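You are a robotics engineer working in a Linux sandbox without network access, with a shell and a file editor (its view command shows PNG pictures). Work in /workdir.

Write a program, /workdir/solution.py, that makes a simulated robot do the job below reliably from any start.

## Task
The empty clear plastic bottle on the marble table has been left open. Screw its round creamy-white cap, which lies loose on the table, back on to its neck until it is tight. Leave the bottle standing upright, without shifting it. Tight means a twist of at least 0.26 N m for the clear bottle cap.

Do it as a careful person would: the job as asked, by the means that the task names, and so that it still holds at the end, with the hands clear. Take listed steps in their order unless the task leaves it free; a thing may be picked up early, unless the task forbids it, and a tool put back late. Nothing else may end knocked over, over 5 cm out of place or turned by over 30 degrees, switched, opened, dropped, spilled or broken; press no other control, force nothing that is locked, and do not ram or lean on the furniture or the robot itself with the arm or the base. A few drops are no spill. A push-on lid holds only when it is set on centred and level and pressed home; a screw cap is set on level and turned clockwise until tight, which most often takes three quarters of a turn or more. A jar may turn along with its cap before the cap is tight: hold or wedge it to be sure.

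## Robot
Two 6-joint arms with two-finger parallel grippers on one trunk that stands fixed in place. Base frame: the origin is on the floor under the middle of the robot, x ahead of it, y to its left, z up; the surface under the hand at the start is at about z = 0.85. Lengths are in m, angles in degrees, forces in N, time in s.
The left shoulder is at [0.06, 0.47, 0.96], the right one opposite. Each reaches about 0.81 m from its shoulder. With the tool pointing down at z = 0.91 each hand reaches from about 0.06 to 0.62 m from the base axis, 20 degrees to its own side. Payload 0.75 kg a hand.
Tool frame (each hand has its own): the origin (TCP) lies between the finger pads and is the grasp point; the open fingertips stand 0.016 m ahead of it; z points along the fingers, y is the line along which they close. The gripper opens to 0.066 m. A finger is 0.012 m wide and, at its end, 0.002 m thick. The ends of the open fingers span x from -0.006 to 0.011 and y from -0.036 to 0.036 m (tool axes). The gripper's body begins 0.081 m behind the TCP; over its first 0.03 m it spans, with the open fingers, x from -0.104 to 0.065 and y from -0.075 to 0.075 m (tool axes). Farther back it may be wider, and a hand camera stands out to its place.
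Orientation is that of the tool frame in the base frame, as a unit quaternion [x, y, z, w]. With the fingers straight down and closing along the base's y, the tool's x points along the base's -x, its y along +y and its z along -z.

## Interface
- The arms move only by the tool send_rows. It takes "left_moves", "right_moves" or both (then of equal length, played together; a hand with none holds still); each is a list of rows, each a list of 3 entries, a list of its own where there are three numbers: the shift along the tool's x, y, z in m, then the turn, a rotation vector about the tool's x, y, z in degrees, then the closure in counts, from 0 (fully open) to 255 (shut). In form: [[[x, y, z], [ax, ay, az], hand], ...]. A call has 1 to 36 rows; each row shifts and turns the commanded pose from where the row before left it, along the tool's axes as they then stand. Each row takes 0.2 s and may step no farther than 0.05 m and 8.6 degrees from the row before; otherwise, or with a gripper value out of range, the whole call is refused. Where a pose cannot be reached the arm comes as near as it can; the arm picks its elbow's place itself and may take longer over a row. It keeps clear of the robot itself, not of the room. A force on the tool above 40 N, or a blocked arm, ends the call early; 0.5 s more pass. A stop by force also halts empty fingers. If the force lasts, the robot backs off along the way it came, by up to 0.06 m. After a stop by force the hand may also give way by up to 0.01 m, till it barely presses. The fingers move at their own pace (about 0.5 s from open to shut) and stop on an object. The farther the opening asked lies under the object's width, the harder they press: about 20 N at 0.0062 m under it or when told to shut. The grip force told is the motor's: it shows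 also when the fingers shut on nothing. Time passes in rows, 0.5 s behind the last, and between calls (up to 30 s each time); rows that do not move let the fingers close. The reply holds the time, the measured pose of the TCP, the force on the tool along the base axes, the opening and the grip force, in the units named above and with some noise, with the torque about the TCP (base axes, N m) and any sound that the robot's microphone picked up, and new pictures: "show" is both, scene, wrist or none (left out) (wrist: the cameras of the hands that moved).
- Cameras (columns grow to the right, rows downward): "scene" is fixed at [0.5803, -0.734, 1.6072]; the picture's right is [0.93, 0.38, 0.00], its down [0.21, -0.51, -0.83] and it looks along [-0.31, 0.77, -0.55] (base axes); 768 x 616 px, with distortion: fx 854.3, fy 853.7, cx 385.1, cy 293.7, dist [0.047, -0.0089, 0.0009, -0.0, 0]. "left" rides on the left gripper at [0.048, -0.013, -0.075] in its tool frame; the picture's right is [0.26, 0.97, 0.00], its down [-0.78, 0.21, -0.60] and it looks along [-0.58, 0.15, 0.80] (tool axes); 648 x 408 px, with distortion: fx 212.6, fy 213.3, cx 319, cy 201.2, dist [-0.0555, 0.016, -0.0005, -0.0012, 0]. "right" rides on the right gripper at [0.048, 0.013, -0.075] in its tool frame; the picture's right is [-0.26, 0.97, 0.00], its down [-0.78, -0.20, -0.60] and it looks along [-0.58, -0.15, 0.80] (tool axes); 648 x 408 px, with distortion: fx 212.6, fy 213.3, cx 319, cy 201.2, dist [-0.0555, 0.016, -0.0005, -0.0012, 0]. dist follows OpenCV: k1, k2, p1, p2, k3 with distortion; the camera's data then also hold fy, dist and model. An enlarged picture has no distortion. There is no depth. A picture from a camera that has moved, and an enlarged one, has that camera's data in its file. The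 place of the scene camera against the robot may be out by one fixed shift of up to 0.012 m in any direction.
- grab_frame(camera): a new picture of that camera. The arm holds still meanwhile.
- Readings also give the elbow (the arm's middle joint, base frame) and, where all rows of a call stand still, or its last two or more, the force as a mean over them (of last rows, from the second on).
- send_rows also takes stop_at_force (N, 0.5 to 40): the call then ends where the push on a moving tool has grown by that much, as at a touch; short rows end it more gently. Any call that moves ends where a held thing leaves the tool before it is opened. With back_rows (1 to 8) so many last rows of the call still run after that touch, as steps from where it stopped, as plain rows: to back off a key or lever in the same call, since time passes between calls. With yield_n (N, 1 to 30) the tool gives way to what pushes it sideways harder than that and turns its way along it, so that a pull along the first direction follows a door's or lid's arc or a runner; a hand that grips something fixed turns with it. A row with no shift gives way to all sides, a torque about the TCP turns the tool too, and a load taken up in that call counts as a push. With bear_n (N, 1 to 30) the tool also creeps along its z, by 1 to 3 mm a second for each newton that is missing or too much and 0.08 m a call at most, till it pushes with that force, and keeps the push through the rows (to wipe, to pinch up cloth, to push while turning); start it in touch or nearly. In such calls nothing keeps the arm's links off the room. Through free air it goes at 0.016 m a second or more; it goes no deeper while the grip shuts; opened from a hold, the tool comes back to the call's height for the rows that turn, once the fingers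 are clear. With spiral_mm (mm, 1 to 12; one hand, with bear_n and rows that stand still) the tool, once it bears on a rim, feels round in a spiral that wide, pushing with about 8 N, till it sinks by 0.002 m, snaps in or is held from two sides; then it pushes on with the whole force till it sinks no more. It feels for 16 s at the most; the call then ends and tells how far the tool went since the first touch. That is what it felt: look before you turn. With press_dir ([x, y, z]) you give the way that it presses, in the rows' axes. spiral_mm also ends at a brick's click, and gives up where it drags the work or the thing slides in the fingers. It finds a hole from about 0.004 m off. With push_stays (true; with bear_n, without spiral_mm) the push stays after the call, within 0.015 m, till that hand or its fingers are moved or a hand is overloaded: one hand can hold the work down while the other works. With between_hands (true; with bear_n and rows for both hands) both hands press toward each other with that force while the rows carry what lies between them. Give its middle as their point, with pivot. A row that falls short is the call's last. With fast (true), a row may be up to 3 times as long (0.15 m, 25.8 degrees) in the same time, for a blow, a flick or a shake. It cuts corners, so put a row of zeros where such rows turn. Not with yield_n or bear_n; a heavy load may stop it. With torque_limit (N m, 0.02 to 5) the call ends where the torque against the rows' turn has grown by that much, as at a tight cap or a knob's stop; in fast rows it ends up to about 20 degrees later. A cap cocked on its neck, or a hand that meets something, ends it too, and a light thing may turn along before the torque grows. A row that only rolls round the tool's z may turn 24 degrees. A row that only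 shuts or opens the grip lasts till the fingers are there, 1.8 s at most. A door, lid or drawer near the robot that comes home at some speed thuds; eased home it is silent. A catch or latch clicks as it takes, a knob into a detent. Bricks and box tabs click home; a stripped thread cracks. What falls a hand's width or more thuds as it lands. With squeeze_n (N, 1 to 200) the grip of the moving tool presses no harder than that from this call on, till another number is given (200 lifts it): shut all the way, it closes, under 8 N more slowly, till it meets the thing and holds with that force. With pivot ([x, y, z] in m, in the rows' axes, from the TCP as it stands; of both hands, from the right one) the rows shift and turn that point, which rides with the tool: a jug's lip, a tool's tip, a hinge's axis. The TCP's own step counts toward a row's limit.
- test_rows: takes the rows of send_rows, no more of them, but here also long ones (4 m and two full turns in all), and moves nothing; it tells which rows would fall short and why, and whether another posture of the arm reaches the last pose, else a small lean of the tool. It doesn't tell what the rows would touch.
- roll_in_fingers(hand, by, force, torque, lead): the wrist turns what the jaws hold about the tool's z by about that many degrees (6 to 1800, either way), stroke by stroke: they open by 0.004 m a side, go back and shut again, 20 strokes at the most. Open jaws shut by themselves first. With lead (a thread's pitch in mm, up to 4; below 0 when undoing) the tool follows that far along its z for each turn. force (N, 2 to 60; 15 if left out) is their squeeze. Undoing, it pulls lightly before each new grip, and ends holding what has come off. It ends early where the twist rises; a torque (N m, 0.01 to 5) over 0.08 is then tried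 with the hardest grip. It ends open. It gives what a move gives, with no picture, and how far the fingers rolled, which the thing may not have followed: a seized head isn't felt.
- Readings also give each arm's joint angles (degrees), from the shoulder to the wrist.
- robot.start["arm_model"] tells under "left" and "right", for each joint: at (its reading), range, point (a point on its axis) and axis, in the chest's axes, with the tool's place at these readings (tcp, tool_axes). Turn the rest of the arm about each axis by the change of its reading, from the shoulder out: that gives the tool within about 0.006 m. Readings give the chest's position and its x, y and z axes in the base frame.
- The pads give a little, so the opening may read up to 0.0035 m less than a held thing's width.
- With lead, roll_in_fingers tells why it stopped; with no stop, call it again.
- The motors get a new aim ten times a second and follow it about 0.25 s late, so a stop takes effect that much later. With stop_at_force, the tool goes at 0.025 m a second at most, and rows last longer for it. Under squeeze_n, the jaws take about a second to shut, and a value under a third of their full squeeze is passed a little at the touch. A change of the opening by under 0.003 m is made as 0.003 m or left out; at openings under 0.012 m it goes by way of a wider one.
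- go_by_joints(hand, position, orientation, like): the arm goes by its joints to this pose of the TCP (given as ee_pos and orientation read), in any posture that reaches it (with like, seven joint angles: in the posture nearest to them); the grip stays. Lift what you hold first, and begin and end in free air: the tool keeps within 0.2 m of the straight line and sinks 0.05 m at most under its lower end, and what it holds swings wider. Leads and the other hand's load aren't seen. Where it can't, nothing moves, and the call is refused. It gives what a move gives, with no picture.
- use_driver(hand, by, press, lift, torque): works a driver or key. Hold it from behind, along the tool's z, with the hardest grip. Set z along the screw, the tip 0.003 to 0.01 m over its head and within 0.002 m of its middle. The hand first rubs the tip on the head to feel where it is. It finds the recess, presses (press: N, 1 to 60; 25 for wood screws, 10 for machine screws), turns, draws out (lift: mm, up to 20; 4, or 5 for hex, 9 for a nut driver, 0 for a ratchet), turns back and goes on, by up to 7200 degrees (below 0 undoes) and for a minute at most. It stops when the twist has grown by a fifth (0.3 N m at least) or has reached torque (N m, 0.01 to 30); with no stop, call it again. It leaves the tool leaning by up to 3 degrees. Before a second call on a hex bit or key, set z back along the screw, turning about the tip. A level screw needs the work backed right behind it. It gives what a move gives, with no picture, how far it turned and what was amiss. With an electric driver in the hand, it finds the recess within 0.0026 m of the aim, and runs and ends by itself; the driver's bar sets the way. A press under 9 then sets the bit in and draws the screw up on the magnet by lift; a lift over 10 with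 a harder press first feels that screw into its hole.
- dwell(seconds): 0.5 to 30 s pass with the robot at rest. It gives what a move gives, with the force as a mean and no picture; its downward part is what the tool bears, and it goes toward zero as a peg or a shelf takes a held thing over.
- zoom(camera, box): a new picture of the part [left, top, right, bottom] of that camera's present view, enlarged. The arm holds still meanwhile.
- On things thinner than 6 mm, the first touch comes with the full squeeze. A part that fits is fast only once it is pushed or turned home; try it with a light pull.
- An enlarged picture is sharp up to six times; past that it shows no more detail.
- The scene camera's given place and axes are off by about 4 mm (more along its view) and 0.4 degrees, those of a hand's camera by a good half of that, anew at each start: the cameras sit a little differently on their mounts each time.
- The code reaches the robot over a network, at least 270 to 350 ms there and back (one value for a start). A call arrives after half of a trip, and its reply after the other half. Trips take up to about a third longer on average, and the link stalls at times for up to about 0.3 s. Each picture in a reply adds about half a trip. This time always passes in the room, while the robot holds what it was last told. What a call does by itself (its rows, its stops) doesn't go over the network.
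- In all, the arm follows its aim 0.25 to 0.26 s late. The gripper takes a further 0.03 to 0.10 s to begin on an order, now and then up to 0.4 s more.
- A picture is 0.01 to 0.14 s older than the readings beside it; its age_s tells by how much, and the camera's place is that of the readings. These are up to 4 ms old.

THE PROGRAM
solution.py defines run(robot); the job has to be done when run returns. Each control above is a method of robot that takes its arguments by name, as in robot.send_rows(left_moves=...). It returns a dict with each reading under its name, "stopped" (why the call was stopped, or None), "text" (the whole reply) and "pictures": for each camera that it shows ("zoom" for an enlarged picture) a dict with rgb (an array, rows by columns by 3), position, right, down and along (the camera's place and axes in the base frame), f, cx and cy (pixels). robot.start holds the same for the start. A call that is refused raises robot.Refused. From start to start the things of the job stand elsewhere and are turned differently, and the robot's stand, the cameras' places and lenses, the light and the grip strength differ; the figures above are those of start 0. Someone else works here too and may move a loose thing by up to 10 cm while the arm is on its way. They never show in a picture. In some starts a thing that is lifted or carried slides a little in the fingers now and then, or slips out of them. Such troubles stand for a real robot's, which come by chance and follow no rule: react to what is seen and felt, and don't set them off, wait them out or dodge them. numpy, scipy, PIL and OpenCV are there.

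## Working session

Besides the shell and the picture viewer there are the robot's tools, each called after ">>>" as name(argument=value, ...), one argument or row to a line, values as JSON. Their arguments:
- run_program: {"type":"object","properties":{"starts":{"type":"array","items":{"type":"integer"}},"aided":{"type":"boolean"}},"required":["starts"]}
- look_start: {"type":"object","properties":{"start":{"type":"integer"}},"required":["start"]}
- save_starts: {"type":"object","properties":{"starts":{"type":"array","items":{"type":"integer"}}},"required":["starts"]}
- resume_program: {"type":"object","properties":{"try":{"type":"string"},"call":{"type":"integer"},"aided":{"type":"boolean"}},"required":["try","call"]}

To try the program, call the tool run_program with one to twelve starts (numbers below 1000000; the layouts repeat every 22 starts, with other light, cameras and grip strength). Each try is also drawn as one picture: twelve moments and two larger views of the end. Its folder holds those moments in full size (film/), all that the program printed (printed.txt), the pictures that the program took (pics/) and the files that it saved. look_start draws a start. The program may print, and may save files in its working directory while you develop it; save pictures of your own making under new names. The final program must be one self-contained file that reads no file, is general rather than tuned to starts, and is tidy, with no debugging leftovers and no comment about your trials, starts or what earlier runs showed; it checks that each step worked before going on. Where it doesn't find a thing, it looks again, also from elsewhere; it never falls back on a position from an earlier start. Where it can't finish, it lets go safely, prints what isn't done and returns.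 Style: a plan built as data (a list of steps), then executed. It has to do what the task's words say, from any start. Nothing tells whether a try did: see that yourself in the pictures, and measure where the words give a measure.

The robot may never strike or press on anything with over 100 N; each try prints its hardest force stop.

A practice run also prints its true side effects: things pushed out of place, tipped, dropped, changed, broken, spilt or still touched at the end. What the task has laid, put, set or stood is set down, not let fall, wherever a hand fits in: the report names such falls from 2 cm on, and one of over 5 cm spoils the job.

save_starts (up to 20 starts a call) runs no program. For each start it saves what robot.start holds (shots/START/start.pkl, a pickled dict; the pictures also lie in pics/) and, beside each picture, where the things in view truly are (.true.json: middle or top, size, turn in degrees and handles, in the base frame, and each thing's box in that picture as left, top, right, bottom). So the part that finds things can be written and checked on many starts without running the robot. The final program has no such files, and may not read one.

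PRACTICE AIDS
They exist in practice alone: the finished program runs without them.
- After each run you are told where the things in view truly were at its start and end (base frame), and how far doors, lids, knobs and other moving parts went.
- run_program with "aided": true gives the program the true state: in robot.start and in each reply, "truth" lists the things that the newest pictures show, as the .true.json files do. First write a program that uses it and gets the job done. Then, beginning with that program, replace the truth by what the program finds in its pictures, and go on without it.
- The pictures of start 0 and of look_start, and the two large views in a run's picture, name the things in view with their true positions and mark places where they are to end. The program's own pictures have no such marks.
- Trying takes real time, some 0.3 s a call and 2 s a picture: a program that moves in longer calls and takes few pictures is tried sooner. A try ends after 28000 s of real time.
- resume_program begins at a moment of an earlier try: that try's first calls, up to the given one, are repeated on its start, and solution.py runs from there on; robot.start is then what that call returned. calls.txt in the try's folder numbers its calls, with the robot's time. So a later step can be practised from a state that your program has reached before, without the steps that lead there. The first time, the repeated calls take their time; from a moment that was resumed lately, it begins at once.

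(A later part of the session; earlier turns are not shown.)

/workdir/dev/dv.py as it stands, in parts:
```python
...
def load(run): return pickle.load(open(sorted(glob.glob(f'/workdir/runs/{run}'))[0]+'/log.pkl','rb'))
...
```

```bash
cd /workdir && cat src/p2.py
```

```text
# ---------------------------------------------------------------- shapes
# A shape is a table of edge points: position, tangent, and a sign that tells which side of the
# edge is the brighter one (0: either).  A round thing's own x axis points at the camera.

def ring(height, radius, count, first=0, last=360, sign=0):
    """Edge points on a level circle, given in mm."""
    angle = np.radians(first + (np.arange(count) + 0.5) / count * (last - first))
    c, s, one = np.cos(angle), np.sin(angle), np.ones(count)
    return np.c_[radius * c / 1000, radius * s / 1000, height * one / 1000, -s, c, 0 * one, sign * one]


def outline(corners, eye, count, sign=0, cut=None):
    """Edge points on the outline of a convex body, without the edges between `cut` corners."""
    rays = corners - eye
    along = unit(rays.mean(0))
    across = unit(np.cross(along, np.eye(3)[np.argmin(np.abs(along))]))
    flat = np.c_[rays @ across, rays @ np.cross(along, across)] / (rays @ along)[:, None]
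    a = cv2.convexHull((flat * 1000).astype(np.float32), returnPoints=False)[:, 0]
    b = np.roll(a, -1)
    if cut is not None:
        keep = ~(cut[a] & cut[b])
        a, b = a[keep], b[keep]
    arc = np.r_[0, np.cumsum(np.linalg.norm(flat[b] - flat[a], axis=1))]
    at = (np.arange(count) + 0.5) / count * arc[-1]
    k = np.searchsorted(arc, at) - 1
    step = corners[b[k]] - corners[a[k]]
    share = (at - arc[k]) / (arc[k + 1] - arc[k])
    return np.c_[corners[a[k]] + step * share[:, None], unit(step), np.full(count, sign)]


BOTTLE_PROFILE = [(0, 33), (1.5, 36.3), (5, 37), (58, 37), (62.5, 36), (66, 34), (89, 19)]
BOTTLE_BODY = np.vstack([ring(h, r, 120)[:, :3] for h, r in BOTTLE_PROFILE])
CAP_BODY = np.vstack([ring(h, r, 120)[:, :3] for h, r in [(0, 21.8), (1, 21.5), (15, 21.4), (16, 20.4)]])
BOTTLE_SKIN = np.vstack([ring(h, np.interp(h, [60, 88], [37, 22]), 24)[:, :3] for h in range(0, 113, 8)])
PALM = np.vstack([box_points(*box) for box in [
    ((-22, -75, -104), (22, 75, -78)),    # rail
    ((-32, -33, -230), (32, 33, -78)),    # motor and wrist
    ((32, -22, -95), (66, 22, -70)),      # camera
    ((-108, -24, -135), (-32, 24, -81)),  # mount on the other side
]])


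def finger_points(opening, side, depths):
    """Points on a finger's cross-sections so many mm behind its tip, in the tool frame."""
    return np.array([[x, side * (opening * 500 + 0.1 * taper + thick), 16 - depth]
                     for depth, taper in zip(depths, np.minimum(depths, 55))
                     for x in (-1 - 0.27 * taper, 4, 9 + 0.22 * taper) for thick in (0, 1.3 + 0.36 * taper)]) / 1000


def hand_body(opening):
    return np.vstack([PALM] + [finger_points(opening, side, range(0, 95, 9)) for side in (1, -1)])


OPEN_HAND, SHUT_HAND = hand_body(OPEN), hand_body(SHUT)


def bottle_edges(eye):
    """Outline, collar, the ring in the base, and the far rim of the mouth."""
    return np.vstack([outline(BOTTLE_BODY, eye, 64), ring(91, 21, 28, -85, 85), ring(95.7, 21, 36),
                      ring(96, 18.5, 20, -80, 80), ring(3, 24.25, 40), ring(112.3, 18.55, 14, 105, 255)])


def neck_edges(eye):
    """What a cap over the mouth leaves in view of the bottle: above all, the near side of its collar."""
    return np.vstack([outline(BOTTLE_BODY, eye, 40), ring(91, 21, 36, -90, 90), ring(95.5, 21, 20, -80, 80),
                      ring(96, 18.5, 24, -80, 80), ring(3, 24.25, 32)])


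def cap_edges(eye):
    """The bright top or the bright rim round the hollow and, as far as the side shows, its ribs and far end."""
    above = eye[2] - CAP_MIDDLE
    if above > 0:
        parts, far_end = [ring(15.6, 21.2, 48, sign=1)], (0, 21.8)
    else:
        parts, far_end = [ring(0, 21.6, 20, sign=-0.4), ring(0, 20.1, 28, sign=0.4)], (15, 21.4)
    count = int(16 * min(1.0, 2 * (eye[0] - 0.022) / max(abs(above), 1e-3)))
    if count > 4:
        ribs = ring(7, 21.8, count, -50, 50)
        ribs[:, 3:6] = UP
        parts += [ribs, ring(*far_end, count, -65, 65)]
    return np.vstack(parts)


def cap_shading_fits(picture, fit):
    """Whether the end that the camera faces is dark within its rim just when it should be the hollow one."""
    faced = unit(picture.eye - fit.at(CAP_MIDDLE)) @ fit.axis
    rim, within = (picture.brightness(fit.points(ring(16 * (faced > 0), r, 40)[:, :3])) for r in (20.8, 17.5))
    return abs(faced) < 0.25 or (rim - within > 0.2) == (faced < 0)


def near_cap_edges(eye):
    """Outline and the edges of the end that shows, for close views in which the hand shades the cap."""
    parts = [outline(CAP_BODY, eye, 96)]
    if eye[2] < CAP_MIDDLE:
        parts += [ring(0, 21.6, 24, -60, 60, sign=-0.6), ring(0, 20.2, 64, sign=0.6)]
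    elif eye[0] > 0.03:
        parts.append(ring(15.5, 21.0, 24, -60, 60))
    return np.vstack(parts)


def finger_edges(eye, opening):
    """Outline of the two dark wedges that are a hand's fingertips, in the tool frame."""
    fingers = [finger_points(opening, side, (0, 35)) for side in (1, -1)]
    return np.vstack([outline(corners, eye, 60, sign=0.4, cut=corners[:, 2] < 0) for corners in fingers])


@dataclass(frozen=True)
class Thing:
    name: str
    edges: Callable
    key: float           # height of its clearest edges
    middle: float        # height of its middle
    size: float          # radius of a ball that holds it
    sure: float          # edge score from which a fit counts
    lies: tuple = (UP,)  # the ways its axis may point when it rests on the table
    shading_fits: Callable = lambda picture, fit: True


BOTTLE = Thing('bottle', bottle_edges, key=0.09, middle=0.058, size=0.055, sure=0.36)
NEAR_BOTTLE = Thing('bottle', bottle_edges, key=0.09, middle=0.058, size=0.055, sure=0.22)
NECK = Thing('bottle', neck_edges, key=0.09, middle=0.07, size=0.045, sure=0.13)
CAP = Thing('cap', cap_edges, key=CAP_HEIGHT, middle=CAP_MIDDLE, size=0.026, sure=0.56,
            lies=(UP, -UP, *map(direction, range(0, 360, 20))), shading_fits=cap_shading_fits)
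NEAR_CAP = Thing('cap', near_cap_edges, key=CAP_HEIGHT, middle=CAP_MIDDLE, size=0.026, sure=0.38)


# ---------------------------------------------------------------- fitting shapes to pictures

class Picture:
    """A picture with its camera, and the directions of its edges."""

    def __init__(self, data, eye, axes, contrast=0.001):
        self.data, self.eye, self.axes, self.contrast = data, eye, axes, contrast
        self.grey = np.log(data['rgb'].astype(np.float32).mean(2) + 25)
        self.fields, self.mask = {}, np.ones_like(self.grey)

    def pixel(self, points):
        d = self.data
        p = ((np.asarray(points) - self.eye) @ self.axes.T).astype(np.float32)
        depth = np.maximum(p[..., 2], 1e-3)
        a, b = p[..., 0] / depth, p[..., 1] / depth
        if 'dist' in d:
            k1, k2, p1, p2, _ = (float(k) for k in d['dist'])
            r = np.minimum(a * a + b * b, 4)
            k = 1 + r * (k1 + k2 * r)
            a, b = a * k + 2 * p1 * a * b + p2 * (r + 2 * a * a), b * k + p1 * (r + 2 * b * b) + 2 * p2 * a * b
        return np.stack([a * d['f'] + d['cx'], b * d.get('fy', d['f']) + d['cy']], -1).astype(np.float32)

    def shows(self, points):
        pixels = self.pixel(points)
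        return ((pixels > 0) & (pixels < self.grey.shape[::-1])).all(-1)

    def brightness(self, points):
        return float(np.median(cv2.remap(self.grey, self.pixel(points)[None], None, cv2.INTER_LINEAR)))

    def scale(self, point):
        """Pixels per metre at a point."""
        return self.data['f'] / max((point - self.eye) @ self.axes[2], 0.02)

    def hide(self, points):
        """Leave out the edges of a convex thing that stands in the way."""
        hull = cv2.convexHull(self.pixel(points)).round().astype(np.int32)
        cv2.fillConvexPoly(self.mask, hull, 0)
        cv2.polylines(self.mask, [hull], True, 0, 9)

    def field(self, spread):
        """Edge directions without and with their sign; a faint edge counts nearly like a strong one."""
        spread = round(spread * 2) / 2
        if not self.fields:
            smooth = cv2.GaussianBlur(self.grey, (0, 0), 1.0)
            gx, gy = cv2.Sobel(smooth, cv2.CV_32F, 1, 0), cv2.Sobel(smooth, cv2.CV_32F, 0, 1)
            size = np.hypot(gx, gy) + 1e-9
            weight = self.mask / (size + 2 * np.median(size) + self.contrast)
            layers = [(gx * gx - gy * gy) / size, 2 * gx * gy / size, gx, gy]
            self.fields[0] = (np.dstack(layers) * weight[..., None]).astype(np.float32)
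        if spread not in self.fields:
            self.fields[spread] = cv2.GaussianBlur(self.fields[0], (0, 0), spread)
        return self.fields[spread]

    def support(self, edges, origins, frames, spread):
        """For each of some like poses of a shape: how well the picture's edges follow it, up to 1."""
        pixels = self.pixel(origins[:, None] + edges[:, :3] @ frames)
        seen = cv2.remap(self.field(spread), pixels, None, cv2.INTER_LINEAR)
        mid = len(origins) // 2
        ahead = (edges[:, :3] + 3e-4 * edges[:, 3:6]) @ (frames if frames.ndim == 2 else frames[mid])
        tx, ty = unit(self.pixel(origins[mid] + ahead) - pixels[mid] + 1e-6).T
        sign, either = edges[:, 6], 1 - np.abs(edges[:, 6])
        wanted = np.c_[either * (ty * ty - tx * tx), either * -2 * tx * ty, sign * ty, -sign * tx]
        return seen.reshape(len(origins), -1) @ wanted.ravel().astype(np.float32) / len(edges)


@dataclass
class Fit:
    foot: np.ndarray
    axis: np.ndarray = None
    score: float = 0.0

    def at(self, height):
        return self.foot + height * self.axis

    def points(self, body):
        return self.foot + body @ upright(self.axis)

    def lies_flat(self):
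        return abs(self.axis[2]) > 0.7

    def settled(self):
        """This pose of the cap with its axis set right: up, down or level."""
        axis = np.sign(self.axis[2]) * UP if self.lies_flat() else unit(self.axis * FLAT)
        return Fit(self.at(CAP_MIDDLE) - CAP_MIDDLE * axis, axis)

    def ground(self):
        """The point under the cap's middle, level with its lowest one."""
        return self.at(CAP_MIDDLE) - (CAP_MIDDLE * abs(self.axis[2]) + CAP_WIDTH / 2 * length(self.axis[:2])) * UP


def resting(place, axis):
    """The pose of a thing that rests on a place; only the cap's axis may point elsewhere than up."""
    return Fit(place - Fit(np.zeros(3), axis).ground(), axis)


def best_of(fits):
    return max(fits, key=lambda fit: fit.score)


def facing(foot, axis, eye):
    """Axes, as rows, of a round thing whose x points at the camera."""
    x = eye - foot
    x = unit(x - (x * axis).sum(-1, keepdims=True) * axis)
    return np.stack([x, np.cross(axis, x), np.broadcast_to(axis, x.shape)], -2)


def climb(score, start, spread, seed=0, count=240, rounds=9):
    """Maximise a score by the cross-entropy method."""
    random = np.random.default_rng(seed)
    mean, root = np.array(start, float), np.diag(spread)
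    for _ in range(rounds):
        tries = mean + random.standard_normal((count, len(mean))) @ root.T
        tries[count // 2] = mean
        best = tries[np.argsort(-score(tries))[:count // 8]]
        mean = best.mean(0)
        root = np.linalg.cholesky(0.7 * np.cov(best.T) + 0.3 * root @ root.T + 1e-16 * np.eye(len(mean)))
    return mean, float(score(mean[None])[0])


def refine(picture, thing, fit, doubt, blur, seed=0):
    """Improve a pose. `doubt` is how far it may be off across the view, along it, and in tilt."""
    frame = facing(fit.foot, fit.axis, picture.eye)
    edges = thing.edges(frame @ (picture.eye - fit.foot))
    centre = fit.at(thing.key)
    ray = unit(centre - picture.eye)
    shifts = np.array([frame[1], np.cross(ray, frame[1]), ray])

    def pose(x):
        axis = unit(fit.axis + x[..., 3:] @ frame[:2])
        return centre + x[..., :3] @ shifts - thing.key * axis, axis

    def score(x):
        feet, axes = pose(x)
        return picture.support(edges, feet, facing(feet, axes, picture.eye), blur)

    across, along, tilt = doubt
    best, value = climb(score, np.zeros(5), [across, across, along, np.radians(tilt), np.radians(tilt)], seed)
    return Fit(*pose(best), value)


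def fit_near(picture, thing, guess, doubt, tries=4):
    """The best pose near a guess, coarse to fine."""
    blur = max(1.0, 0.0007 * picture.scale(guess.foot))
    fine = (0.0007, min(doubt[1], 0.002), min(doubt[2], 1.0))
    coarse = [refine(picture, thing, guess, doubt, blur, seed) for seed in range(tries)]
    return best_of(refine(picture, thing, fit, fine, 0.5) for fit in coarse)


def likely_poses(picture, thing, centre, reach, most):
    """The poses on the table round a centre that look most like the thing: so many upright, upended and on its side."""
    tile = 0.09
    cells = np.arange(-tile / 2, tile / 2, 0.003)
    patch = np.stack(np.meshgrid(cells, cells, [0]), -1).reshape(-1, 3)
    count = int(np.ceil(reach / tile - 0.5))
    fits = []
    for i, j, axis in product(range(-count, count + 1), range(-count, count + 1), thing.lies):
        middle = resting(centre + [tile * i, tile * j, 0], axis).foot
        if picture.shows(middle + patch[::29]).any():
            frame = facing(middle, axis, picture.eye)
            edges = thing.edges(frame @ (picture.eye - middle))
            values = picture.support(edges, middle + patch, frame, 0.0015 * picture.scale(middle))
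            for _ in range(3):
                best = np.argmax(values)
                fits.append(Fit(middle + patch[best], axis, values[best]))
                values[np.linalg.norm(patch - patch[best], axis=1) < 0.015] = -1
    fits.sort(key=lambda fit: -fit.score)
    return [fit for lie in (1, -1, 0) for fit in [f for f in fits if round(f.axis[2]) == lie][:most]]


def fit_fingers(pictures, position, axes, opening, doubt):
    """The pose of a hand whose fingertips the pictures show, and the fit's score."""
    shapes = [finger_edges(axes.T @ (picture.eye - position), opening) for picture in pictures]

    def scorer(blur):
        def score(x):
            frames = np.swapaxes(turn(x[:, 3:]) @ axes, 1, 2)
            values = [p.support(s, position + x[:, :3], frames, blur) for p, s in zip(pictures, shapes)]
            return np.mean(values, 0) - 2e-4 * (x[:, 3:] ** 2).sum(1)
        return score

    fits = []
    for seed in range(8):
        x, _ = climb(scorer(10), np.zeros(6), [doubt] * 3 + [1] * 3, seed, count=500)
        x, _ = climb(scorer(3), x, [0.001] * 3 + [1.5] * 3, seed)
        fits.append(climb(scorer(1), x, [0.0004] * 3 + [0.7] * 3, seed))
    x, score = max(fits, key=lambda fit: fit[1])
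    return position + x[:3], turn(x[3:]) @ axes, score


class TableMap:
    """The parts of the table that have been seen bare: it is white, and the things on it are darker or coloured."""

    def __init__(self):
        xs, ys = np.arange(0.1, 0.8, 0.01), np.arange(-0.6, 0.6, 0.01)
        self.cells = np.stack(np.meshgrid(xs, ys, [TABLE]), -1).reshape(-1, 3)
        self.bare = np.zeros(len(self.cells), bool)

    def add(self, picture):
        rays = self.cells - picture.eye
        seen = picture.shows(self.cells) & (np.hypot(*rays[:, :2].T) < -1.4 * rays[:, 2])
        if seen.any():
            columns, rows = picture.pixel(self.cells[seen]).astype(int).T
            white = cv2.medianBlur(np.ascontiguousarray(picture.data['rgb'].min(2)), 5)[rows, columns]
            self.bare[seen] |= white > 0.6 * np.percentile(white, 90)

    def clutter(self, cap):
        """A k-d tree of the (x, y) that may be taken up by something other than the cap."""
        others = np.linalg.norm(self.cells - cap.ground(), axis=1) > 0.045
        return cKDTree(self.cells[~self.bare & others, :2])
```

```bash
cd /workdir && cat src/p4.py src/hook.py src/x1.py src/x6.py src/x7.py src/x5.py
```

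```text
# ---------------------------------------------------------------- planning

GRASP = np.array([0.0, 0.0, 0.012])      # the point of the tool that goes on the cap's axis to turn it,
PINCH = np.array([0.003, 0.0, 0.008])    # the one that goes to its middle to carry it,
FINGERTIP = np.array([0.004, 0.0, 0.016])  # and the one that goes on its top to draw it along
CARRY_LEANS = range(0, 31, 3)            # a hand that leans more hardly sees the neck
TABLE_LEANS = range(0, 49, 12)           # a hand that leans more has its camera near the table
MEETING = np.array([0.26, 0.0, TABLE + 0.28])  # where one hand passes the cap to the other


def grasp_pose(point, tool_point, heading, lean, floor):
    """The pose with a point of the tool on a point, raised as far as keeps the fingertips over a floor."""
    axes = hand_axes(heading, lean)
    position = point - axes @ tool_point
    lowest = min(position[2] + axes[2] @ [x, 0, 0.016] for x in (-0.001, 0.011))
    return position + max(floor - lowest, 0) * UP, axes


def pinch_pose(cap, heading, lean):
    return grasp_pose(cap.at(CAP_MIDDLE), PINCH, heading, lean, floor=cap.ground()[2] + 0.006)


def screw_pose(foot, heading, lean):
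    return grasp_pose(foot, GRASP, heading, lean, floor=foot[2] + 0.0035)


def drag_pose(cap, bottle, grasp):
    """The pose with the fingertips on the cap's top, on the side away from the bottle."""
    axes = hand_axes(grasp.heading, grasp.lean, grasp.roll)
    return cap.ground() + CAP_HEIGHT * UP + 0.007 * unit((cap.foot - bottle) * FLAT) - axes @ FINGERTIP, axes


def hold_pose(arm, bottle, standoff=0.0, height=HOLD_HEIGHT):
    """The pose of a level hand that is so far short of the bottle's axis."""
    heading = arm.heading(bottle)
    return bottle + height * UP - standoff * direction(heading), hand_axes(heading, 88)


def lookout(arm, bottle, lean):
    """Where a carried cap leaves the hand's camera a view of the bottle."""
    return bottle + (MOUTH + 0.03) * UP + (0.025 - 0.001 * lean) * direction(arm.heading(bottle))


def roll_range(arm):
    """The rolls that keep a hand's camera mount away from the other hand's side."""
    return (-165, -5) if arm.side == 'left' else (5, 165)


@dataclass(order=True)
class Grasp:
    cost: float
    heading: float
    lean: float
    roll: float = 0.0


@dataclass
class Move:
    """A way to bring the cap to a better place or lie: 'drag', 'carry', or 'pass' from hand to hand."""
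    cost: float
    kind: str
    arm: Arm
    grasp: Grasp
    result: Fit
    setting: Grasp = None


class Planner:
    """Finds grasps and strokes within the arms' reach that keep clear of the bottle, the clutter and each other."""

    def __init__(self, arms, bottle, clutter):
        self.arms, self.bottle, self.clutter = arms, bottle, clutter
        self.skin = cKDTree(bottle + BOTTLE_SKIN)
        self.strokes = {worker: self.stroke(worker, holder) for worker, holder in (arms, arms[::-1])}

    def stroke(self, worker, holder):
        """Lean, and first and last heading, of a stroke: a roll, or a leaning hand's swing round the neck."""
        position, axes = hold_pose(holder, self.bottle)
        if holder.posture_for(position, axes) is None:
            return None
        holding = cKDTree(position + OPEN_HAND @ axes.T)
        seat, heading = self.bottle + CAP_SEAT * UP, worker.heading(self.bottle)
        away = 1 if worker.side == 'left' else -1
        swings = [(lean, *sorted((away * start, away * (start + 50)))) for lean in range(6, 50, 2) for start in (0, 10, 20)]
        for lean, first, last in [(0, *roll_range(worker)), *swings]:
            poses = [screw_pose(seat, heading - swivel, lean) for swivel in np.linspace(first, last, 9)]
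            if all(worker.reaches(at + 0.016 * UP, axes) for at, axes in poses):
                if lean == 0 or min(gap(holding, at + PALM @ axes.T) for at, axes in poses) > 0.012:
                    return lean, heading - first, heading - last
        return None

    def crowding(self, points):
        """A cost for coming near the bottle or low over clutter; infinite for touching the bottle."""
        room = gap(self.skin, points)
        low = points[points[:, 2] < TABLE + 0.07, :2]
        over_clutter = (self.clutter.query(low, distance_upper_bound=0.01)[0] < 0.01).sum()
        return np.inf if room < 0.008 else 2000 * max(0.024 - room, 0) + over_clutter / 2

    def grasp(self, arm, cap, leans, headings=None):
        """The best grasp of a cap on the table, or None."""
        straight, best = arm.heading(cap.foot), None
        headings = straight + np.arange(-160, 161, 10) if headings is None else headings
        for plain in sorted(Grasp(abs(lean) + abs(wrap(heading - straight)) / 8, heading, lean)
                            for heading, lean in product(headings, leans)):
            if best and best.cost <= plain.cost:
                break
            position, axes = pinch_pose(cap, plain.heading, plain.lean)
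            way_in = [position - back * axes[:, 2] for back in (0, 0.03)]
            if all(arm.reaches(at, axes) for at in way_in):
                cost = plain.cost + self.crowding(np.vstack([at + OPEN_HAND @ axes.T for at in way_in]))
                if cost < (best.cost if best else np.inf) and arm.posture_for(position, axes) is not None:
                    best = Grasp(cost, plain.heading, plain.lean)
        return best

    def fetch(self, arm, cap):
        """The best grasp of an upright cap in which a hand can also set it on and screw it down, or None."""
        if cap.axis[2] < 0.7 or self.strokes[arm] is None:
            return None
        heading = arm.heading(self.bottle)
        leans = [lean for lean in CARRY_LEANS
                 if arm.reaches(*pinch_pose(Fit(lookout(arm, self.bottle, lean), UP), heading, lean))]
        return self.grasp(arm, cap, leans)

    def worker(self, cap):
        """The cost of the job for the hand that does it more easily, and that hand; or (inf, None)."""
        costs = [(grasp.cost + 1.5 * self.strokes[arm][0] + 10 * bool(self.strokes[arm][0]), arm)
                 for arm in self.arms if (grasp := self.fetch(arm, cap))]
        return min(costs, key=lambda pair: pair[0], default=(np.inf, None))

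    def free_places(self, cap):
        """Places on bare table, at some distance from the bottle, with the cost of the job from each."""
        places = np.array([[x, y, TABLE] for x in np.arange(0.2, 0.6, 0.02) for y in np.arange(-0.36, 0.37, 0.02)])
        room = np.minimum(self.clutter.query(places[:, :2])[0], np.linalg.norm(places - self.bottle, axis=1) - 0.06)
        chosen = []
        for place in places[np.argsort(-room)][:(room > 0.05).sum()]:
            if all(length(place - other) > 0.05 for other in chosen):
                chosen.append(place)
        costs = [self.worker(Fit(place, UP))[0] + 30 * length(place - cap.ground()) for place in chosen]
        return [(chosen[k], costs[k]) for k in np.argsort(costs)[:10] if costs[k] < np.inf]

    def carries(self, cap):
        """Ways to pinch the cap and set it down upright in a better place; an upended one changes hands for that."""
        places, upended = self.free_places(cap), cap.axis[2] < -0.7
        sides = [None] if cap.lies_flat() else [[bearing(cap.axis)], [bearing(-cap.axis)]]
        for arm, other in (self.arms, self.arms[::-1]):
            grasps = [g for lean, side in product(TABLE_LEANS, sides) if (g := self.grasp(arm, cap, [lean], side))]
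            for (place, worth), lean in product(places if grasps else [], TABLE_LEANS):
                setting = self.grasp(other if upended else arm, Fit(place, UP), [lean])
                for grasp in grasps if setting else []:
                    axis = hand_axes(setting.heading, lean) @ (-UP if upended else hand_axes(grasp.heading, grasp.lean).T @ cap.axis)
                    if tilt_of(axis) < 43:
                        cost = grasp.cost + setting.cost / 2 + worth + 2 * tilt_of(axis)
                        yield Move(cost, 'pass' if upended else 'carry', arm, grasp, resting(place, axis), setting)

    def drags(self, cap):
        """Ways to draw a flat cap away from the bottle, with the shut fingertips on its top."""
        away = bearing(cap.foot - self.bottle)
        ends = [resting(cap.ground() + 0.06 * direction(away + swerve), cap.axis) for swerve in range(-90, 91, 15)]
        ends = [(end, min(self.worker(end)[0], 200) - 300 * length(end.foot - self.bottle))
                for end in ends if self.clutter.query(end.foot[:2])[0] > 0.035]
        for arm, swivel, lean, roll in product(self.arms, range(-60, 61, 20), range(0, 41, 5), range(-150, 151, 15)):
            grasp = Grasp(lean + abs(roll) / 20, arm.heading(cap.foot) + swivel, lean, roll)
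            position, axes = drag_pose(cap, self.bottle, grasp)
            body = position + SHUT_HAND @ axes.T
            if (arm.reaches(position + 0.02 * UP, axes) and body[:len(PALM), 2].min() > TABLE + 0.025
                    and self.crowding(body) < np.inf and arm.posture_for(position, axes, margin=25) is not None):
                for end, worth in ends:
                    way = end.foot - cap.foot
                    if arm.reaches(position + way, axes):
                        cost = 60 + grasp.cost + max(self.crowding(body + k * way) for k in (0, 0.5, 1)) + worth
                        yield Move(cost, 'drag', arm, grasp, end)

    def move(self, cap):
        """The best move of a cap that cannot be fetched as it lies, or None."""
        moves = list(self.carries(cap))
        if cap.lies_flat() and length(cap.ground() - self.bottle) < 0.11:
            moves += self.drags(cap)
        return min((move for move in moves if move.cost < np.inf), key=lambda move: move.cost, default=None)

    @staticmethod
    def views(arm, bottle, fingers, other_hand):
        """Two poses of a hand, far apart, that both show the bottle and the other hand's fingers."""
        obstacle, towards, views = cKDTree(other_hand), (fingers.mean(0) - bottle) * FLAT, []
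        for share, height, roll in product((0, 0.3, 0.6), (0.17, 0.2), range(-165, 166, 15)):
            position, axes = arm.leaning(bottle + height * UP + share * towards, roll)
            if gap(obstacle, position + OPEN_HAND @ axes.T) > 0.025:
                seen = sum(arm.camera.share_seen(p, position, axes) for p in (fingers, bottle + BOTTLE_SKIN))
                views.append((seen - 3 * height, position + 0.048 * axes[:, 0], (position, axes)))
        if len(views) < 2:
            raise Failed('there is no room to look at the holding hand')
        pair = max(combinations(views, 2), key=lambda v: v[0][0] + v[1][0] + 10 * min(length(v[0][1] - v[1][1]), 0.07))
        DBG('views', [(round(v[0], 2), v[2][0] - bottle) for v in pair], length(pair[0][1] - pair[1][1]))  #DBG
        return [view[2] for view in pair]


import pickle as _pk, time as _time
np.set_printoptions(precision=4, suppress=True, linewidth=220)
class _Dbg:
    def __init__(s): s.f=open('log.txt','w'); s.log=[]; s.T={}; s.link=None; s.fits=[]; s.base=0
    def __call__(s,*a): print(f'[{s.base+len(s.log)-1}]',*a,file=s.f,flush=True)
    def rec(s,name,kw,r):
        for o in r.get('truth',[]) or []:
            if 'clear' in o['name']: s.T[o['name']]=o
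        keep={k:v for k,v in r.items() if k not in('truth',)}
        s.log.append(dict(name=name,kw=kw,reply=keep,truth=dict(s.T),state={k:v for k,v in s.link.readings.items() if k not in('text','truth','arm_model','pictures')}))
        ex=[l for l in r['text'].split('\n') if not l.startswith(('left_','right_','chest','time')) and 'joints allow' not in l and 'f, cx' not in l and l!='taken' and 'stopped in' not in l and 'stops so far' not in l]
        if ex or r['stopped']: s('  #',name,r['stopped'],ex)
    def tr(s):
        return ' '.join(f"{k[-3:]}{o['centre']} y{o['yaw']} t{o['tilt']}" for k,o in sorted(s.T.items()))
    def truth(s,msg): s('T',msg,s.tr())
    def fit(s,p,thing,fit,tag):
        o=s.T.get('clear bottle' if thing.name=='bottle' else 'clear bottle cap'); e=''
        if o: e=((fit.at(0.056 if thing.name=='bottle' else 0.008)-o['centre'])*1000).round(1)
        s('fit',thing.name,tag,round(fit.score,2),fit.foot,np.degrees(fit.axis[:2]).round(1),e)
        F=facing(fit.foot,fit.axis,p.eye); s.fits.append((len(s.log)-1,f'{thing.name} {fit.score:.2f}',p.pixel(fit.foot+thing.edges(F@(p.eye-fit.foot))[:,:3]@F),dict(eye=p.eye,axes=p.axes,foot=fit.foot,axis=fit.axis)))
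    def fingers(s,ps,a,A,w,sc,p,R):
        s('fingers',round(sc,2),(R.T@(a-p)*1000).round(1),turn_vector(R.T@A).round(1))
        for q in ps:
            i=[k for k,e in enumerate(s.log) if any(d is q.data for d in (e['reply'].get('pictures') or {}).values())][0]
            s.fits.append((i,f'fingers {sc:.2f}',q.pixel(a+finger_edges(A.T@(q.eye-a),w)[:,:3]@A.T),dict(eye=q.eye,axes=q.axes,p=a,R=A,w=w)))
    def save(s):
        for e in s.log:
            for d in (e['reply'].get('pictures') or {}).values():
                if 'rgb' in d: d['jpg']=cv2.imencode('.jpg',d.pop('rgb'),[cv2.IMWRITE_JPEG_QUALITY,97])[1]
        _pk.dump(s.log,open('log.pkl','wb')); _pk.dump(s.fits,open('fits.pkl','wb'))
    def keep(s,job,name):
        d=dict(job={k:v for k,v in job.__dict__.items() if k not in('link','arms','scene','worker','holder','table')},bare=job.table.bare,worker=job.worker.side,T=s.T,call=s.base+len(s.log)-1,readings={k:v for k,v in job.link.readings.items() if k!='pictures'},
               arms=[({k:v for k,v in a.__dict__.items() if k not in('link','camera')},a.camera.shift) for a in job.arms])
        d['job']={k:(('Fit',v.foot,v.axis) if isinstance(v,Fit) else v) for k,v in d['job'].items()}
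        _pk.dump(d,open(name+'.pkl','wb')); s('KEEP',name)
    def restore(s,robot,path=None):
        if path is None:
            import glob
            def miss(p):
                r=_pk.load(open(p,'rb'))['readings']; return sum(np.abs(np.array(r[k])-robot.start[k]).sum() for k in('left_joint angles','right_joint angles','time_s'))
            path=min([p for p in glob.glob('/workdir/runs/*/k*.pkl') if p.split('/')[3]>'032'],key=miss); print(path,miss(path))
        d=_pk.load(open(path,'rb')); job=Job(robot); s.base=d['call']; s.T={**d['T'],**s.T}; job.link.readings={**d['readings'],**job.link.readings}
        job.__dict__.update({k:(Fit(*v[1:]) if isinstance(v,tuple) and v and isinstance(v[0],str) else v) for k,v in d['job'].items()})
        for a,(x,sh) in zip(job.arms,d['arms']): a.__dict__.update(x); a.camera.shift=sh
        job.table.bare=d['bare']
        job.worker,job.holder=job.arms if d['worker']=='left' else job.arms[::-1]
        return job
DBG=_Dbg()
_init,_call=Link.__init__,Link.call
def _i(s,robot): _init(s,robot); DBG.link=s; DBG.rec('start',{},{**robot.start,'pictures':{}})
def _c(s,control,**kw): r=_call(s,control,**kw); DBG.rec(control,kw,r); return r
Link.__init__,Link.call=_i,_c
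def run(robot):
    job=Job(robot); names=[s.name for s in PLAN]; i=0; n=0
    try:
        while i<len(PLAN):
            st=PLAN[i]; DBG('==',st.name,job.link.readings['time_s'])
            try:
                st.action(job); DBG.keep(job,f'k{i}'); i+=1
            except (Failed,robot.Refused) as e:
                DBG('FAILED',e); DBG.truth(''); print('FAILED',st.name,':',e); n+=1
                if n>3: break
                i=names.index(getattr(e,'resume',None) or st.resume)
    finally: DBG.save()
def _truth(name):
    return np.array(DBG.T[name]['centre'])
def loop(job,i=0,stop=99):
    names=[s.name for s in PLAN]; n=0
    while i<min(len(PLAN),stop):
        st=PLAN[i]; DBG('==',st.name,job.link.readings['time_s'])
        try:
            st.action(job); DBG.keep(job,f'k{i}'); i+=1
        except Failed as e:
            DBG('FAILED',e); DBG.truth(''); print('FAILED',st.name,':',e); n+=1
            if n>4: break
            i=names.index(e.resume or st.resume)
def run(robot):
    job=Job(robot)
    try:
        loop(job,0,2)
        arm=job.arms[0]; place=np.array([.32,.24,TABLE])
        g,s=Grasp(0,arm.heading(job.cap.foot),48),Grasp(0,arm.heading(place),-40)
        axis=hand_axes(s.heading,s.lean)@hand_axes(g.heading,g.lean).T@job.cap.axis
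        DBG('move',g,s,axis); job.move_cap(Move(0,'carry',arm,g,resting(place,axis),s)); DBG.truth('prepared')
        loop(job,0,3)
    finally: DBG.save()
def _truth(name):
    return np.array(DBG.T[name]['centre'])
def loop(job,i=0,stop=99):
    names=[s.name for s in PLAN]; n=0
    while i<min(len(PLAN),stop):
        st=PLAN[i]; DBG('==',st.name,job.link.readings['time_s'])
        try:
            st.action(job); DBG.keep(job,f'k{i}'); i+=1
        except Failed as e:
            DBG('FAILED',e); DBG.truth(''); print('FAILED',st.name,':',e); n+=1
            if n>4: break
            i=names.index(e.resume or st.resume)
def run(robot):
    job=Job(robot)
    try: loop(job,0,3)
    finally: DBG.save()
def _truth(name):
    return np.array(DBG.T[name]['centre'])
def loop(job,i=0,stop=99):
    names=[s.name for s in PLAN]; n=0
    while i<min(len(PLAN),stop):
        st=PLAN[i]; DBG('==',st.name,job.link.readings['time_s'])
        try:
            st.action(job); DBG.keep(job,f'k{i}'); i+=1
        except Failed as e:
            DBG('FAILED',e); DBG.truth(''); print('FAILED',st.name,':',e); n+=1
            if n>4: break
            i=names.index(e.resume or st.resume)
def run(robot):
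    job=Job(robot)
    try:
        loop(job,0,4)
        arm=job.worker; cap=_truth('clear bottle cap'); b=job.bottle.copy()
        to=np.r_[cap[:2]+[-0.07,-0.006],b[2]]
        p,A=arm.leaning(b+0.10*UP); arm.slide(p+.03*UP,A); arm.go(p,A,step=.01,across=.002); arm.grip(SHUT,15)
        arm.slide(p+.02*UP,A); p,_=arm.leaning(to+0.10*UP); arm.slide(p+.02*UP,A,step=.015); arm.go(p+.004*UP,A,step=.005,across=.002); arm.press(2); arm.grip(OPEN); arm.slide(*arm.nearest(p+.05*UP,A))
        DBG.truth('prepared'); DBG.keep(job,'kp')
        loop(job)
    finally: DBG.save()
```

```bash
cd /workdir && dev/lg 036_start12 | grep -v settle | cut -c1-260 | head -70
```

```text
runs/036_start12
[0] == clear the view 0.0
[0] travel left 0 [0.1 0.1 0.1]
[1] travel right 0 [0.1 0.1 0.1]
[2] KEEP k0
[2] == find the bottle and the cap 4.3
[4] search bottle scene [0.36 0. 0.85] [(0.52, 0), (0.31, 1), (0.31, 0), (0.24, 1), (0.23, 1), (0.18, 1)]
[5] fit bottle scene 0.63 [ 0.2879 -0.0046 0.8394] [-0. 0.1] [ 0.9 -11.5 -10.6]
[8] search cap scene [0.36 0. 0.85] [(0.68, 1), (0.36, 0), (0.35, 179), (0.35, 179), (0.34, 0), (0.33, 0)]
[9] fit cap scene 0.84 [0.4692 0.0487 0.8401] [1.7 0.4] [ -0.5 -11.3 -9.9]
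[10] KEEP k1
[10] move Grasp(cost=0, heading=-46.11782675936517, lean=48, roll=0.0) Grasp(cost=0, heading=-41.49646835521554, lean=-40, roll=0.0) [ 0.7485 -0.6622 0.0349]
[10] travel left 0 [0.1 0.1 0.1]
[13] search cap left [0.4654 0.0484 0.85 ] [(0.85, 3), (0.56, 174), (0.53, 174), (0.36, 2), (0.3, 85), (0.3, 94)]
[14] fit cap left 0.87 [0.4701 0.0686 0.8505] [ 1.9 -1.1] [0.4 8.5 0.5]
[14] travel left 0 [0.1 0.1 0.1]
[18] fit cap left 0.63 [0.4707 0.0618 0.8459] [-2.4 -2.3] [ 0.4 1.5 -4.1]
[21] fit cap left 0.72 [0.4709 0.0599 0.8467] [-2.1 -2.2] [ 0.6 -0.4 -3.3]
[23] T before pick tle[0.287, 0.007, 0.906] y-57.0 t0 cap[0.47, 0.06, 0.858] y-90.0 t0
[24] T picked 0.0418 27.7 tle[0.287, 0.007, 0.906] y-57.0 t0 cap[0.473, 0.063, 0.86] y-91.0 t3
[25] T lifted tle[0.287, 0.007, 0.906] y-57.0 t0 cap[0.47, 0.06, 0.874] y-91.0 t4
[27] fit cap left 0.65 [0.4718 0.0622 0.8635] [ 2. -2.] [ 2. 1.9 -2.5]
[27] carried [0.0055 0.0006 0.0059] [-50.2959 0.6553]
[28] travel left 0 [0.1 0.1 0.1]
[32] T set down tle[0.287, 0.007, 0.906] y-57.0 t0 cap[0.322, 0.258, 0.872] y-126.0 t88
[33] T opened tle[0.287, 0.007, 0.906] y-57.0 t0 cap[0.354, 0.25, 0.859] y-130.0 t177
[34] T off tle[0.287, 0.007, 0.906] y-57.0 t0 cap[0.354, 0.249, 0.858] y-129.0 t180
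[34] T prepared tle[0.287, 0.007, 0.906] y-57.0 t0 cap[0.354, 0.249, 0.858] y-129.0 t180
[34] == clear the view 49.6
[35] travel left 0 [0.1 0.1 0.1]
[36] travel right 0 [0.1 0.1 0.1]
[37] KEEP k0
[37] == find the bottle and the cap 56.0
[39] search bottle scene [ 0.2858 -0.0043 0.85 ] [(0.51, 0), (0.44, 0), (0.24, 1), (0.13, 0), (0.12, 0), (0.11, 1)]
[40] fit bottle scene 0.63 [ 0.2879 -0.0046 0.8391] [0. 0.1] [ 1. -11.6 -10.9]
[43] search cap scene [0.325 0.2601 0.85 ] [(0.54, 180), (0.34, 90), (0.33, 90), (0.33, 90), (0.32, 90), (0.32, 90)]
[44] fit cap scene 0.81 [0.3562 0.2388 0.8474] [-0.5 -1. ] [ 2.1 -10.3 -18.6]
[45] KEEP k1
[45] == choose the hands 56.0
[45] hands inf None [0.3509 0.2341 0.85 ] [-0. -0. -1.]
[45] move 84.67778047736317 pass left Grasp(cost=np.float64(0.0), heading=np.float64(-39.034844864336826), lean=0, roll=0.0) Grasp(cost=np.float64(54.47707989614574), heading=np.float64(44.6120937089041), lean=24, roll=0.0) [0.34 0.12 0.85] [-0.2895 -0.2857 0.
[45] travel left 0 [0.1 0.082 0.082]
[48] search bottle left [ 0.2858 -0.0043 0.85 ] [(0.59, 1), (0.34, 5), (0.3, 3)]
[49] fit bottle left 0.68 [0.2922 0.017 0.8537] [-0.3 -1.3] [4.9 8.7 3.7]
[49] travel left 0 [0.073 0.043 0.043]
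[52] fit bottle view 0.66 [0.2881 0.013 0.8535] [0.6 0.2] [1.7 6.1 3.5]
[52] travel left 0 [0.043 0.043 0.1 ]
[55] search cap left [0.3509 0.2341 0.85 ] [(0.89, 177), (0.89, 179), (0.35, 84), (0.34, 178), (0.32, 84), (0.29, 86)]
[56] fit cap left 0.93 [0.3555 0.2548 0.8627] [0.4 0.2] [ 1.6 5.8 -3.3]
[56] travel left 0 [0.1 0.1 0.1]
[60] fit cap left 0.77 [0.3543 0.2534 0.8657] [-3. -0.1] [-0.1 4.4 -0.3]
[63] fit cap left 0.65 [0.3548 0.2533 0.8646] [-4.4 0.2] [ 0.1 4.4 -1.3]
[66] T before pick tle[0.287, 0.007, 0.906] y-57.0 t0 cap[0.354, 0.249, 0.858] y-129.0 t180
[67] T picked 0.0426 27.8 tle[0.287, 0.007, 0.906] y-57.0 t0 cap[0.351, 0.246, 0.859] y-130.0 t180
[68] T lifted tle[0.287, 0.007, 0.906] y-57.0 t0 cap[0.353, 0.251, 0.878] y-130.0 t179
[70] fit cap left 0.6 [0.3557 0.2545 0.8842] [ 0.5 -0.5] [ 2.8 3.4 -1.8]
[70] carried [0.0066 0.0015 0.0093] [-0.4072 -0.3127]
[71] travel right 0 [0.1 0.1 0.1]
[72] by joints [ 40.4176 -12.2265 128.8972 -69.3241 -54.5202 146.6765] [ 40.5654 -12.157 128.7977 -69.4512 -54.2746 146.4503] 99.3
[72] travel left 0 [0.1 0.1 0.1]
[72] FAILED the robot refused: it found no way there; nothing moved
[72] T tle[0.287, 0.007, 0.906] y-57.0 t0 cap[0.354, 0.247, 1.044] y-130.0 t179
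[72] == clear the view 99.3
[72] travel left 0 [0.1 0.1 0.1]
[76] T set down tle[0.287, 0.007, 0.906] y-57.0 t0 cap[0.351, 0.247, 0.859] y-130.0 t179
[77] T opened tle[0.287, 0.007, 0.906] y-57.0 t0 cap[0.351, 0.247, 0.858] y-131.0 t180
[78] T off tle[0.287, 0.007, 0.906] y-57.0 t0 cap[0.351, 0.247, 0.858] y-131.0 t180
[79] travel left 0 [0.1 0.1 0.1]
[80] travel right 0 [0.1 0.1 0.1]
[81] by joints [ 46.2368 -17.6728 96.9432 -0.0033 100.7766 -0.0613] [ 45.9982 -16.2457 97.4842 -0.1153 100.5986 0.026 ] 121.2
```

```bash
cd /workdir && dev/lg 036_start5 | grep -v settle | cut -c1-260 | sed -n 14,80p
```

```text
[13] search bottle left [ 0.3519 -0.068 0.85 ] [(0.32, 2), (0.31, 2), (0.13, 6)]
[14] fit bottle left 0.44 [ 0.352 -0.0656 0.8452] [ 2.1 -0.1] [ 0.1 6.3 -4.8]
[14] travel left 0 [0.078 0.041 0.041]
[17] fit bottle view 0.53 [ 0.3597 -0.0646 0.8462] [ 0.5 -0.7] [ 6.2 6.7 -3.8]
[17] travel left 0 [0.038 0.038 0.079]
[20] search cap left [ 0.4666 -0.0352 0.85 ] [(0.74, 4), (0.51, 174), (0.37, 88), (0.34, 91), (0.34, 82), (0.29, 173)]
[21] fit cap left 0.81 [ 0.4807 -0.0299 0.8459] [1.2 1.1] [10.9 10.3 -4.1]
[21] travel left 0 [0.071 0.067 0.075]
[25] fit cap left 0.67 [ 0.4759 -0.0391 0.8448] [1.5 2.3] [ 6.1 1.2 -5.3]
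[28] fit cap left 0.68 [ 0.4748 -0.0383 0.8451] [1.8 0.2] [ 5. 1.7 -4.9]
[30] T before pick tle[0.354, -0.072, 0.906] y2.0 t0 cap[0.47, -0.04, 0.858] y-90.0 t0
[31] T picked 0.0419 20.9 tle[0.354, -0.072, 0.906] y2.0 t0 cap[0.466, -0.043, 0.861] y-89.0 t2
[32] T lifted tle[0.354, -0.072, 0.906] y2.0 t0 cap[0.47, -0.036, 0.865] y-89.0 t4
[34] fit cap left 0.67 [ 0.4749 -0.0335 0.8524] [ 1.9 -1.9] [ 5.2 2.2 -5.7]
[34] carried [0.0047 0.0021 0.0047] [-49.4584 0.4033]
[35] travel left 0 [0.061 0.058 0.1 ]
[40] T set down tle[0.354, -0.072, 0.906] y2.0 t0 cap[0.334, 0.241, 0.871] y-134.0 t89
[41] T opened tle[0.354, -0.072, 0.906] y2.0 t0 cap[0.337, 0.242, 0.872] y-136.0 t90
[42] T off tle[0.354, -0.072, 0.906] y2.0 t0 cap[0.337, 0.242, 0.872] y-136.0 t90
[42] T prepared tle[0.354, -0.072, 0.906] y2.0 t0 cap[0.337, 0.242, 0.872] y-136.0 t90
[42] == clear the view 55.8
[43] travel left 0 [0.1 0.1 0.1]
[44] travel right 0 [0.1 0.1 0.1]
[45] KEEP k0
[45] == find the bottle and the cap 62.4
[47] search bottle scene [ 0.3611 -0.0666 0.85 ] [(0.46, 1), (0.46, 1), (0.45, 1), (0.2, 1), (0.18, 1), (0.14, 0)]
[48] fit bottle scene 0.6 [ 0.3511 -0.0652 0.8476] [ 0. -0.2] [-2.9 6.6 -2.4]
[51] search cap scene [0.3342 0.2454 0.85 ] [(0.45, 90), (0.35, 90), (0.29, 91), (0.29, 90), (0.28, 90), (0.26, 90)]
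[52] fit cap scene 0.5 [0.3425 0.2317 0.8785] [-42.5 38.4] [-0.5 -5. 6.4]
[53] fit cap scene 0.43 [0.3371 0.2485 0.8656] [-31.1 48.2] [-4.3 13.2 -6.4]
[55] search cap scene [0.3 0.24 0.85] [(0.44, 90), (0.35, 90), (0.34, 90), (0.34, 90), (0.31, 90), (0.31, 89)]
[56] fit cap scene 0.5 [0.3423 0.2319 0.8782] [-42.5 38.4] [-0.6 -4.7 6.1]
[57] fit cap scene 0.31 [0.1699 0.3301 0.8633] [ -9.6 -56.5] [-168.4 80.2 -8.7]
[58] fit cap scene 0.41 [0.3372 0.2482 0.8659] [-30.9 48.2] [-4.2 12.9 -6.1]
[60] search cap scene [0.52 0.24 0.85] [(0.34, 91), (0.34, 90), (0.32, 90), (0.31, 90), (0.31, 90), (0.31, 91)]
[61] fit cap scene 0.28 [0.5889 0.2858 0.8751] [-57.3 -1.7] [243.9 43.6 2.9]
[63] search cap scene [0.36 0. 0.85] [(0.26, 90), (0.25, 90), (0.24, 90), (0.24, 90), (0.23, 90), (0.22, 90)]
[65] search cap scene [0.56 0. 0.85] [(0.35, 90), (0.3, 89), (0.3, 91), (0.3, 1), (0.28, 90), (0.27, 90)]
[66] fit cap scene 0.31 [0.5279 0.0958 0.8596] [ 45.2 -35.2] [ 197.2 -151.1 -12.4]
[68] search cap scene [ 0.3 -0.24 0.85] [(0.25, 89), (0.23, 90), (0.23, 91), (0.22, 90), (0.2, 90), (0.2, 90)]
[70] search cap scene [ 0.52 -0.24 0.85] [(0.32, 90), (0.32, 90), (0.3, 90), (0.29, 90), (0.28, 90), (0.28, 91)]
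[70] travel left 0 [0.1 0.1 0.1]
[73] search cap left [0.3342 0.2454 0.85 ] [(0.52, 89), (0.44, 89), (0.43, 90), (0.43, 90), (0.42, 92), (0.42, 89)]
[74] fit cap left 0.54 [0.3258 0.1243 0.8626] [-48.7 -30.2] [ -18. -121.9 -9.3]
[75] fit cap left 0.46 [0.2431 0.2332 0.8205] [-56.9 -5.5] [-101.8 -9.6 -51. ]
[76] fit cap left 0.48 [0.2061 0.1821 0.8832] [57. 6.] [-123. -59.1 11.3]
[77] fit cap left 0.45 [0.2084 0.1616 0.8789] [57. 5.9] [-120.7 -79.6 7. ]
[77] travel left 0 [0.1 0.1 0.1]
[78] travel left 0 [0.1 0.1 0.1]
[81] search cap left [0.3 0.24 0.85] [(0.5, 92), (0.39, 85), (0.39, 86), (0.39, 87), (0.39, 88), (0.38, 85)]
[82] fit cap left 0.52 [0.2703 0.1134 0.8753] [51.5 25.1] [ -59.5 -125.1 3.1]
[83] fit cap left 0.37 [0.3267 0.2466 0.8898] [-56.8 4.5] [-18.3 5.3 18.6]
[84] fit cap left 0.35 [0.3243 0.2482 0.8945] [-56.9 4.8] [-20.7 6.9 23.1]
[85] fit cap left 0.37 [0.2411 0.3353 0.9072] [-56.9 -6.3] [-103.9 92.4 35.4]
[85] travel left 0 [0.1 0.1 0.1]
[86] travel left 0 [0.1 0.1 0.1]
[89] search cap left [0.52 0.24 0.85] [(0.47, 6), (0.46, 6), (0.42, 88), (0.41, 11), (0.41, 7), (0.41, 9)]
[90] fit cap left 0.4 [0.5639 0.1638 0.8661] [6.9 0.1] [227.9 -78.2 2. ]
[91] fit cap left 0.41 [0.5736 0.158 0.85 ] [9.2 0.2] [237.9 -84. -14.1]
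[92] fit cap left 0.34 [0.5865 0.1483 0.8507] [-23.1 51.9] [246.2 -86.4 -22.4]
[93] fit cap left 0.26 [0.6079 0.222 0.8769] [-11.8 -9.3] [269.3 -21.3 12.6]
[93] travel left 0 [0.1 0.1 0.1]
[94] travel left 0 [0.1 0.1 0.1]
[97] search cap left [0.36 0. 0.85] [(0.53, 89), (0.53, 89), (0.53, 88), (0.42, 84), (0.37, 85), (0.36, 101)]
[98] fit cap left 0.54 [ 0.3132 -0.1164 0.8821] [-55.5 -14.1] [ -31.6 -360.3 10.3]
[99] fit cap left 0.54 [ 0.3126 -0.115 0.8749] [-55.6 -13.7] [ -32.1 -359. 3. ]
[100] fit cap left 0.55 [ 0.3089 -0.1018 0.8539] [-55.6 -13.6] [ -35.9 -345.7 -18. ]
```

```bash
cd /workdir && cat dev/t3.py; sed -n 1,40p dev/mc.py; python - <<'E'
import pickle
L=pickle.load(open('runs/036_start12/log.pkl','rb'))
print(L[72]['kw'], L[72]['reply']['text'])
E
cat runs/036_start12/calls.txt | sed -n 68,80p | cut -c1-300
```

```text
import sys; sys.argv=['',0]
exec(open('dev/mc.py').read().split("if __name__")[0])
job=mkjob(2)
for giver,taker in (job.arms,job.arms[::-1]):
    side=np.sign(giver.shoulder[1])
    for a in (0,24,48): print(giver.side,a,[giver.posture_for(MEETING+[0,d*side,0],hand_axes(-90*side,90+a)) for d in (0,.08,.1)])
    for r in (90,-90): print(' taker',r*side,[taker.posture_for(MEETING-[0,d*side,0],hand_axes(90*side,90,r*side)) for d in (0,.1)])
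from dv import *
import json
for f in 'p1 p2 p3 p4 p5'.split(): exec(open(f'src/{f}.py').read())
class D:
    def __call__(s,*a): s.last=a
DBG=D()
class R: pass
lay={};st={}
for d in sorted(glob.glob('shots/*'),key=lambda d:int(d.split('/')[1])):
    n=int(d.split('/')[1]); T=json.load(open(d+'/pics/000_scene.true.json')); T=T if isinstance(T,list) else T.get('things',T)
    g={o['name']:np.array(o['centre']) for o in T}; lay.setdefault(n%22,(g['clear bottle']*[1,1,0]+[0,0,.85],g['clear bottle cap']*[1,1,0]+[0,0,.85])); st.setdefault(n%22,d)
rng=np.random.default_rng(int(sys.argv[1]))
def mkjob(n):
    r=R(); r.start=pickle.load(open(st[n]+'/start.pkl','rb')); job=Job(r); data=r.start['pictures']['scene']
    job.table.add(Picture(data,np.array(data['position']),np.array([data['right'],data['down'],data['along']])))
    return job
def go(job,b,c,axis=UP):
    job.bottle,job.cap=b,resting(c,axis); p=job.planner(); x,arm=p.worker(job.cap)
    if arm: g=p.fetch(arm,job.cap); return 'direct',round(x),arm.side,np.round(p.strokes[arm]).tolist(),np.round([g.cost,g.heading,g.lean]).tolist()
    if not any(p.strokes.values()): return ('unreachable',)
    m=p.move(job.cap)
    if m is None: return ('none',)
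    return (m.kind,round(m.cost),m.arm.side,m.result.ground()[:2],m.result.axis,*[np.round([g.cost,g.heading,g.lean,g.roll]).tolist() for g in(m.grasp,m.setting) if g])
if __name__=='__main__':
  if sys.argv[1]=='0':
    for n in sorted(lay): t=time.time(); job=mkjob(n); print(n,lay[n][0][:2],lay[n][1][:2],job.table.bare.sum(),go(job,*lay[n]),round(time.time()-t,1))
  else:
    N=0;bad=[];costs=[]
    while N<int(sys.argv[2]):
        n=rng.integers(22); b,c=[v.copy() for v in lay[n]]; a=rng.uniform(0,6.283); v=rng.uniform(.06,.1)*np.array([np.cos(a),np.sin(a),0]); k=rng.integers(2)
        if k: b+=v
        else: c+=v
        if length(b-c)<0.07 or b[0]<0.25 or b[0]>0.47 or c[0]>0.54: continue
        N+=1; t=time.time(); x=go(mkjob(n),b,c)
        if x[0]!='direct': print(n,k,b[:2],c[:2],round(length(b-c),3),x,round(time.time()-t,1))
        else: costs.append(x[1])
    print(np.percentile(costs,[10,50,75,90,99]))
{'hand': 'right', 'position': [0.26, -0.09999936872522536, 1.1303553231718055], 'like': [40.417618662112716, -12.226549985142952, 0.0, 128.8972344722398, -69.32413060774446, -54.520187227410844, 146.67654033019562], 'orientation': [0.0, 0.7083619243430781, 0.705849406134886, 1.5673005252178873e-16]} time_s: 99.3
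left_ee_pos: [0.3613, 0.2466, 1.0526]
left_orientation: [0.335, 0.942, 0.008, 0.002]
left_contact_force: [2.7, -1.0, -4.4]
left_wrist_torque: [-0.09, -0.23, 0.05]
left_width: 0.0422
left_grip_force: 27.7
left_joint angles: [37.1, 3.0, 0.0, 87.8, -1.0, 89.3, -2.0]
left_elbow: [0.1199, 0.425, 1.256]
right_ee_pos: [0.2599, -0.0992, 1.1298]
right_orientation: [-0.002, 0.71, 0.705, 0.002]
right_contact_force: [-0.7, 2.4, 5.5]
right_wrist_torque: [-0.17, 0.06, -0.45]
right_width: 0.0661
right_grip_force: 0.0
right_joint angles: [40.5, -12.2, 0.0, 128.8, -69.4, -54.3, 146.4]
right_elbow: [0.056, -0.4729, 1.2661]
chest position: [0.0, -0.0, 0.96]
chest axes: [[1.0, 0.0, 0.0], [0.0, 1.0, 0.0], [0.0, 0.0, 1.0]]
68 91.1 s send_rows
69 91.4 s grab_frame
70 91.9 s zoom
71 95.2 s send_rows
72 99.3 s go_by_joints
73 100.9 s send_rows
74 103.6 s send_rows
75 105.0 s send_rows
76 108.9 s send_rows
77 110.1 s send_rows
78 112.6 s send_rows
79 115.2 s send_rows
80 117.1 s send_rows
```

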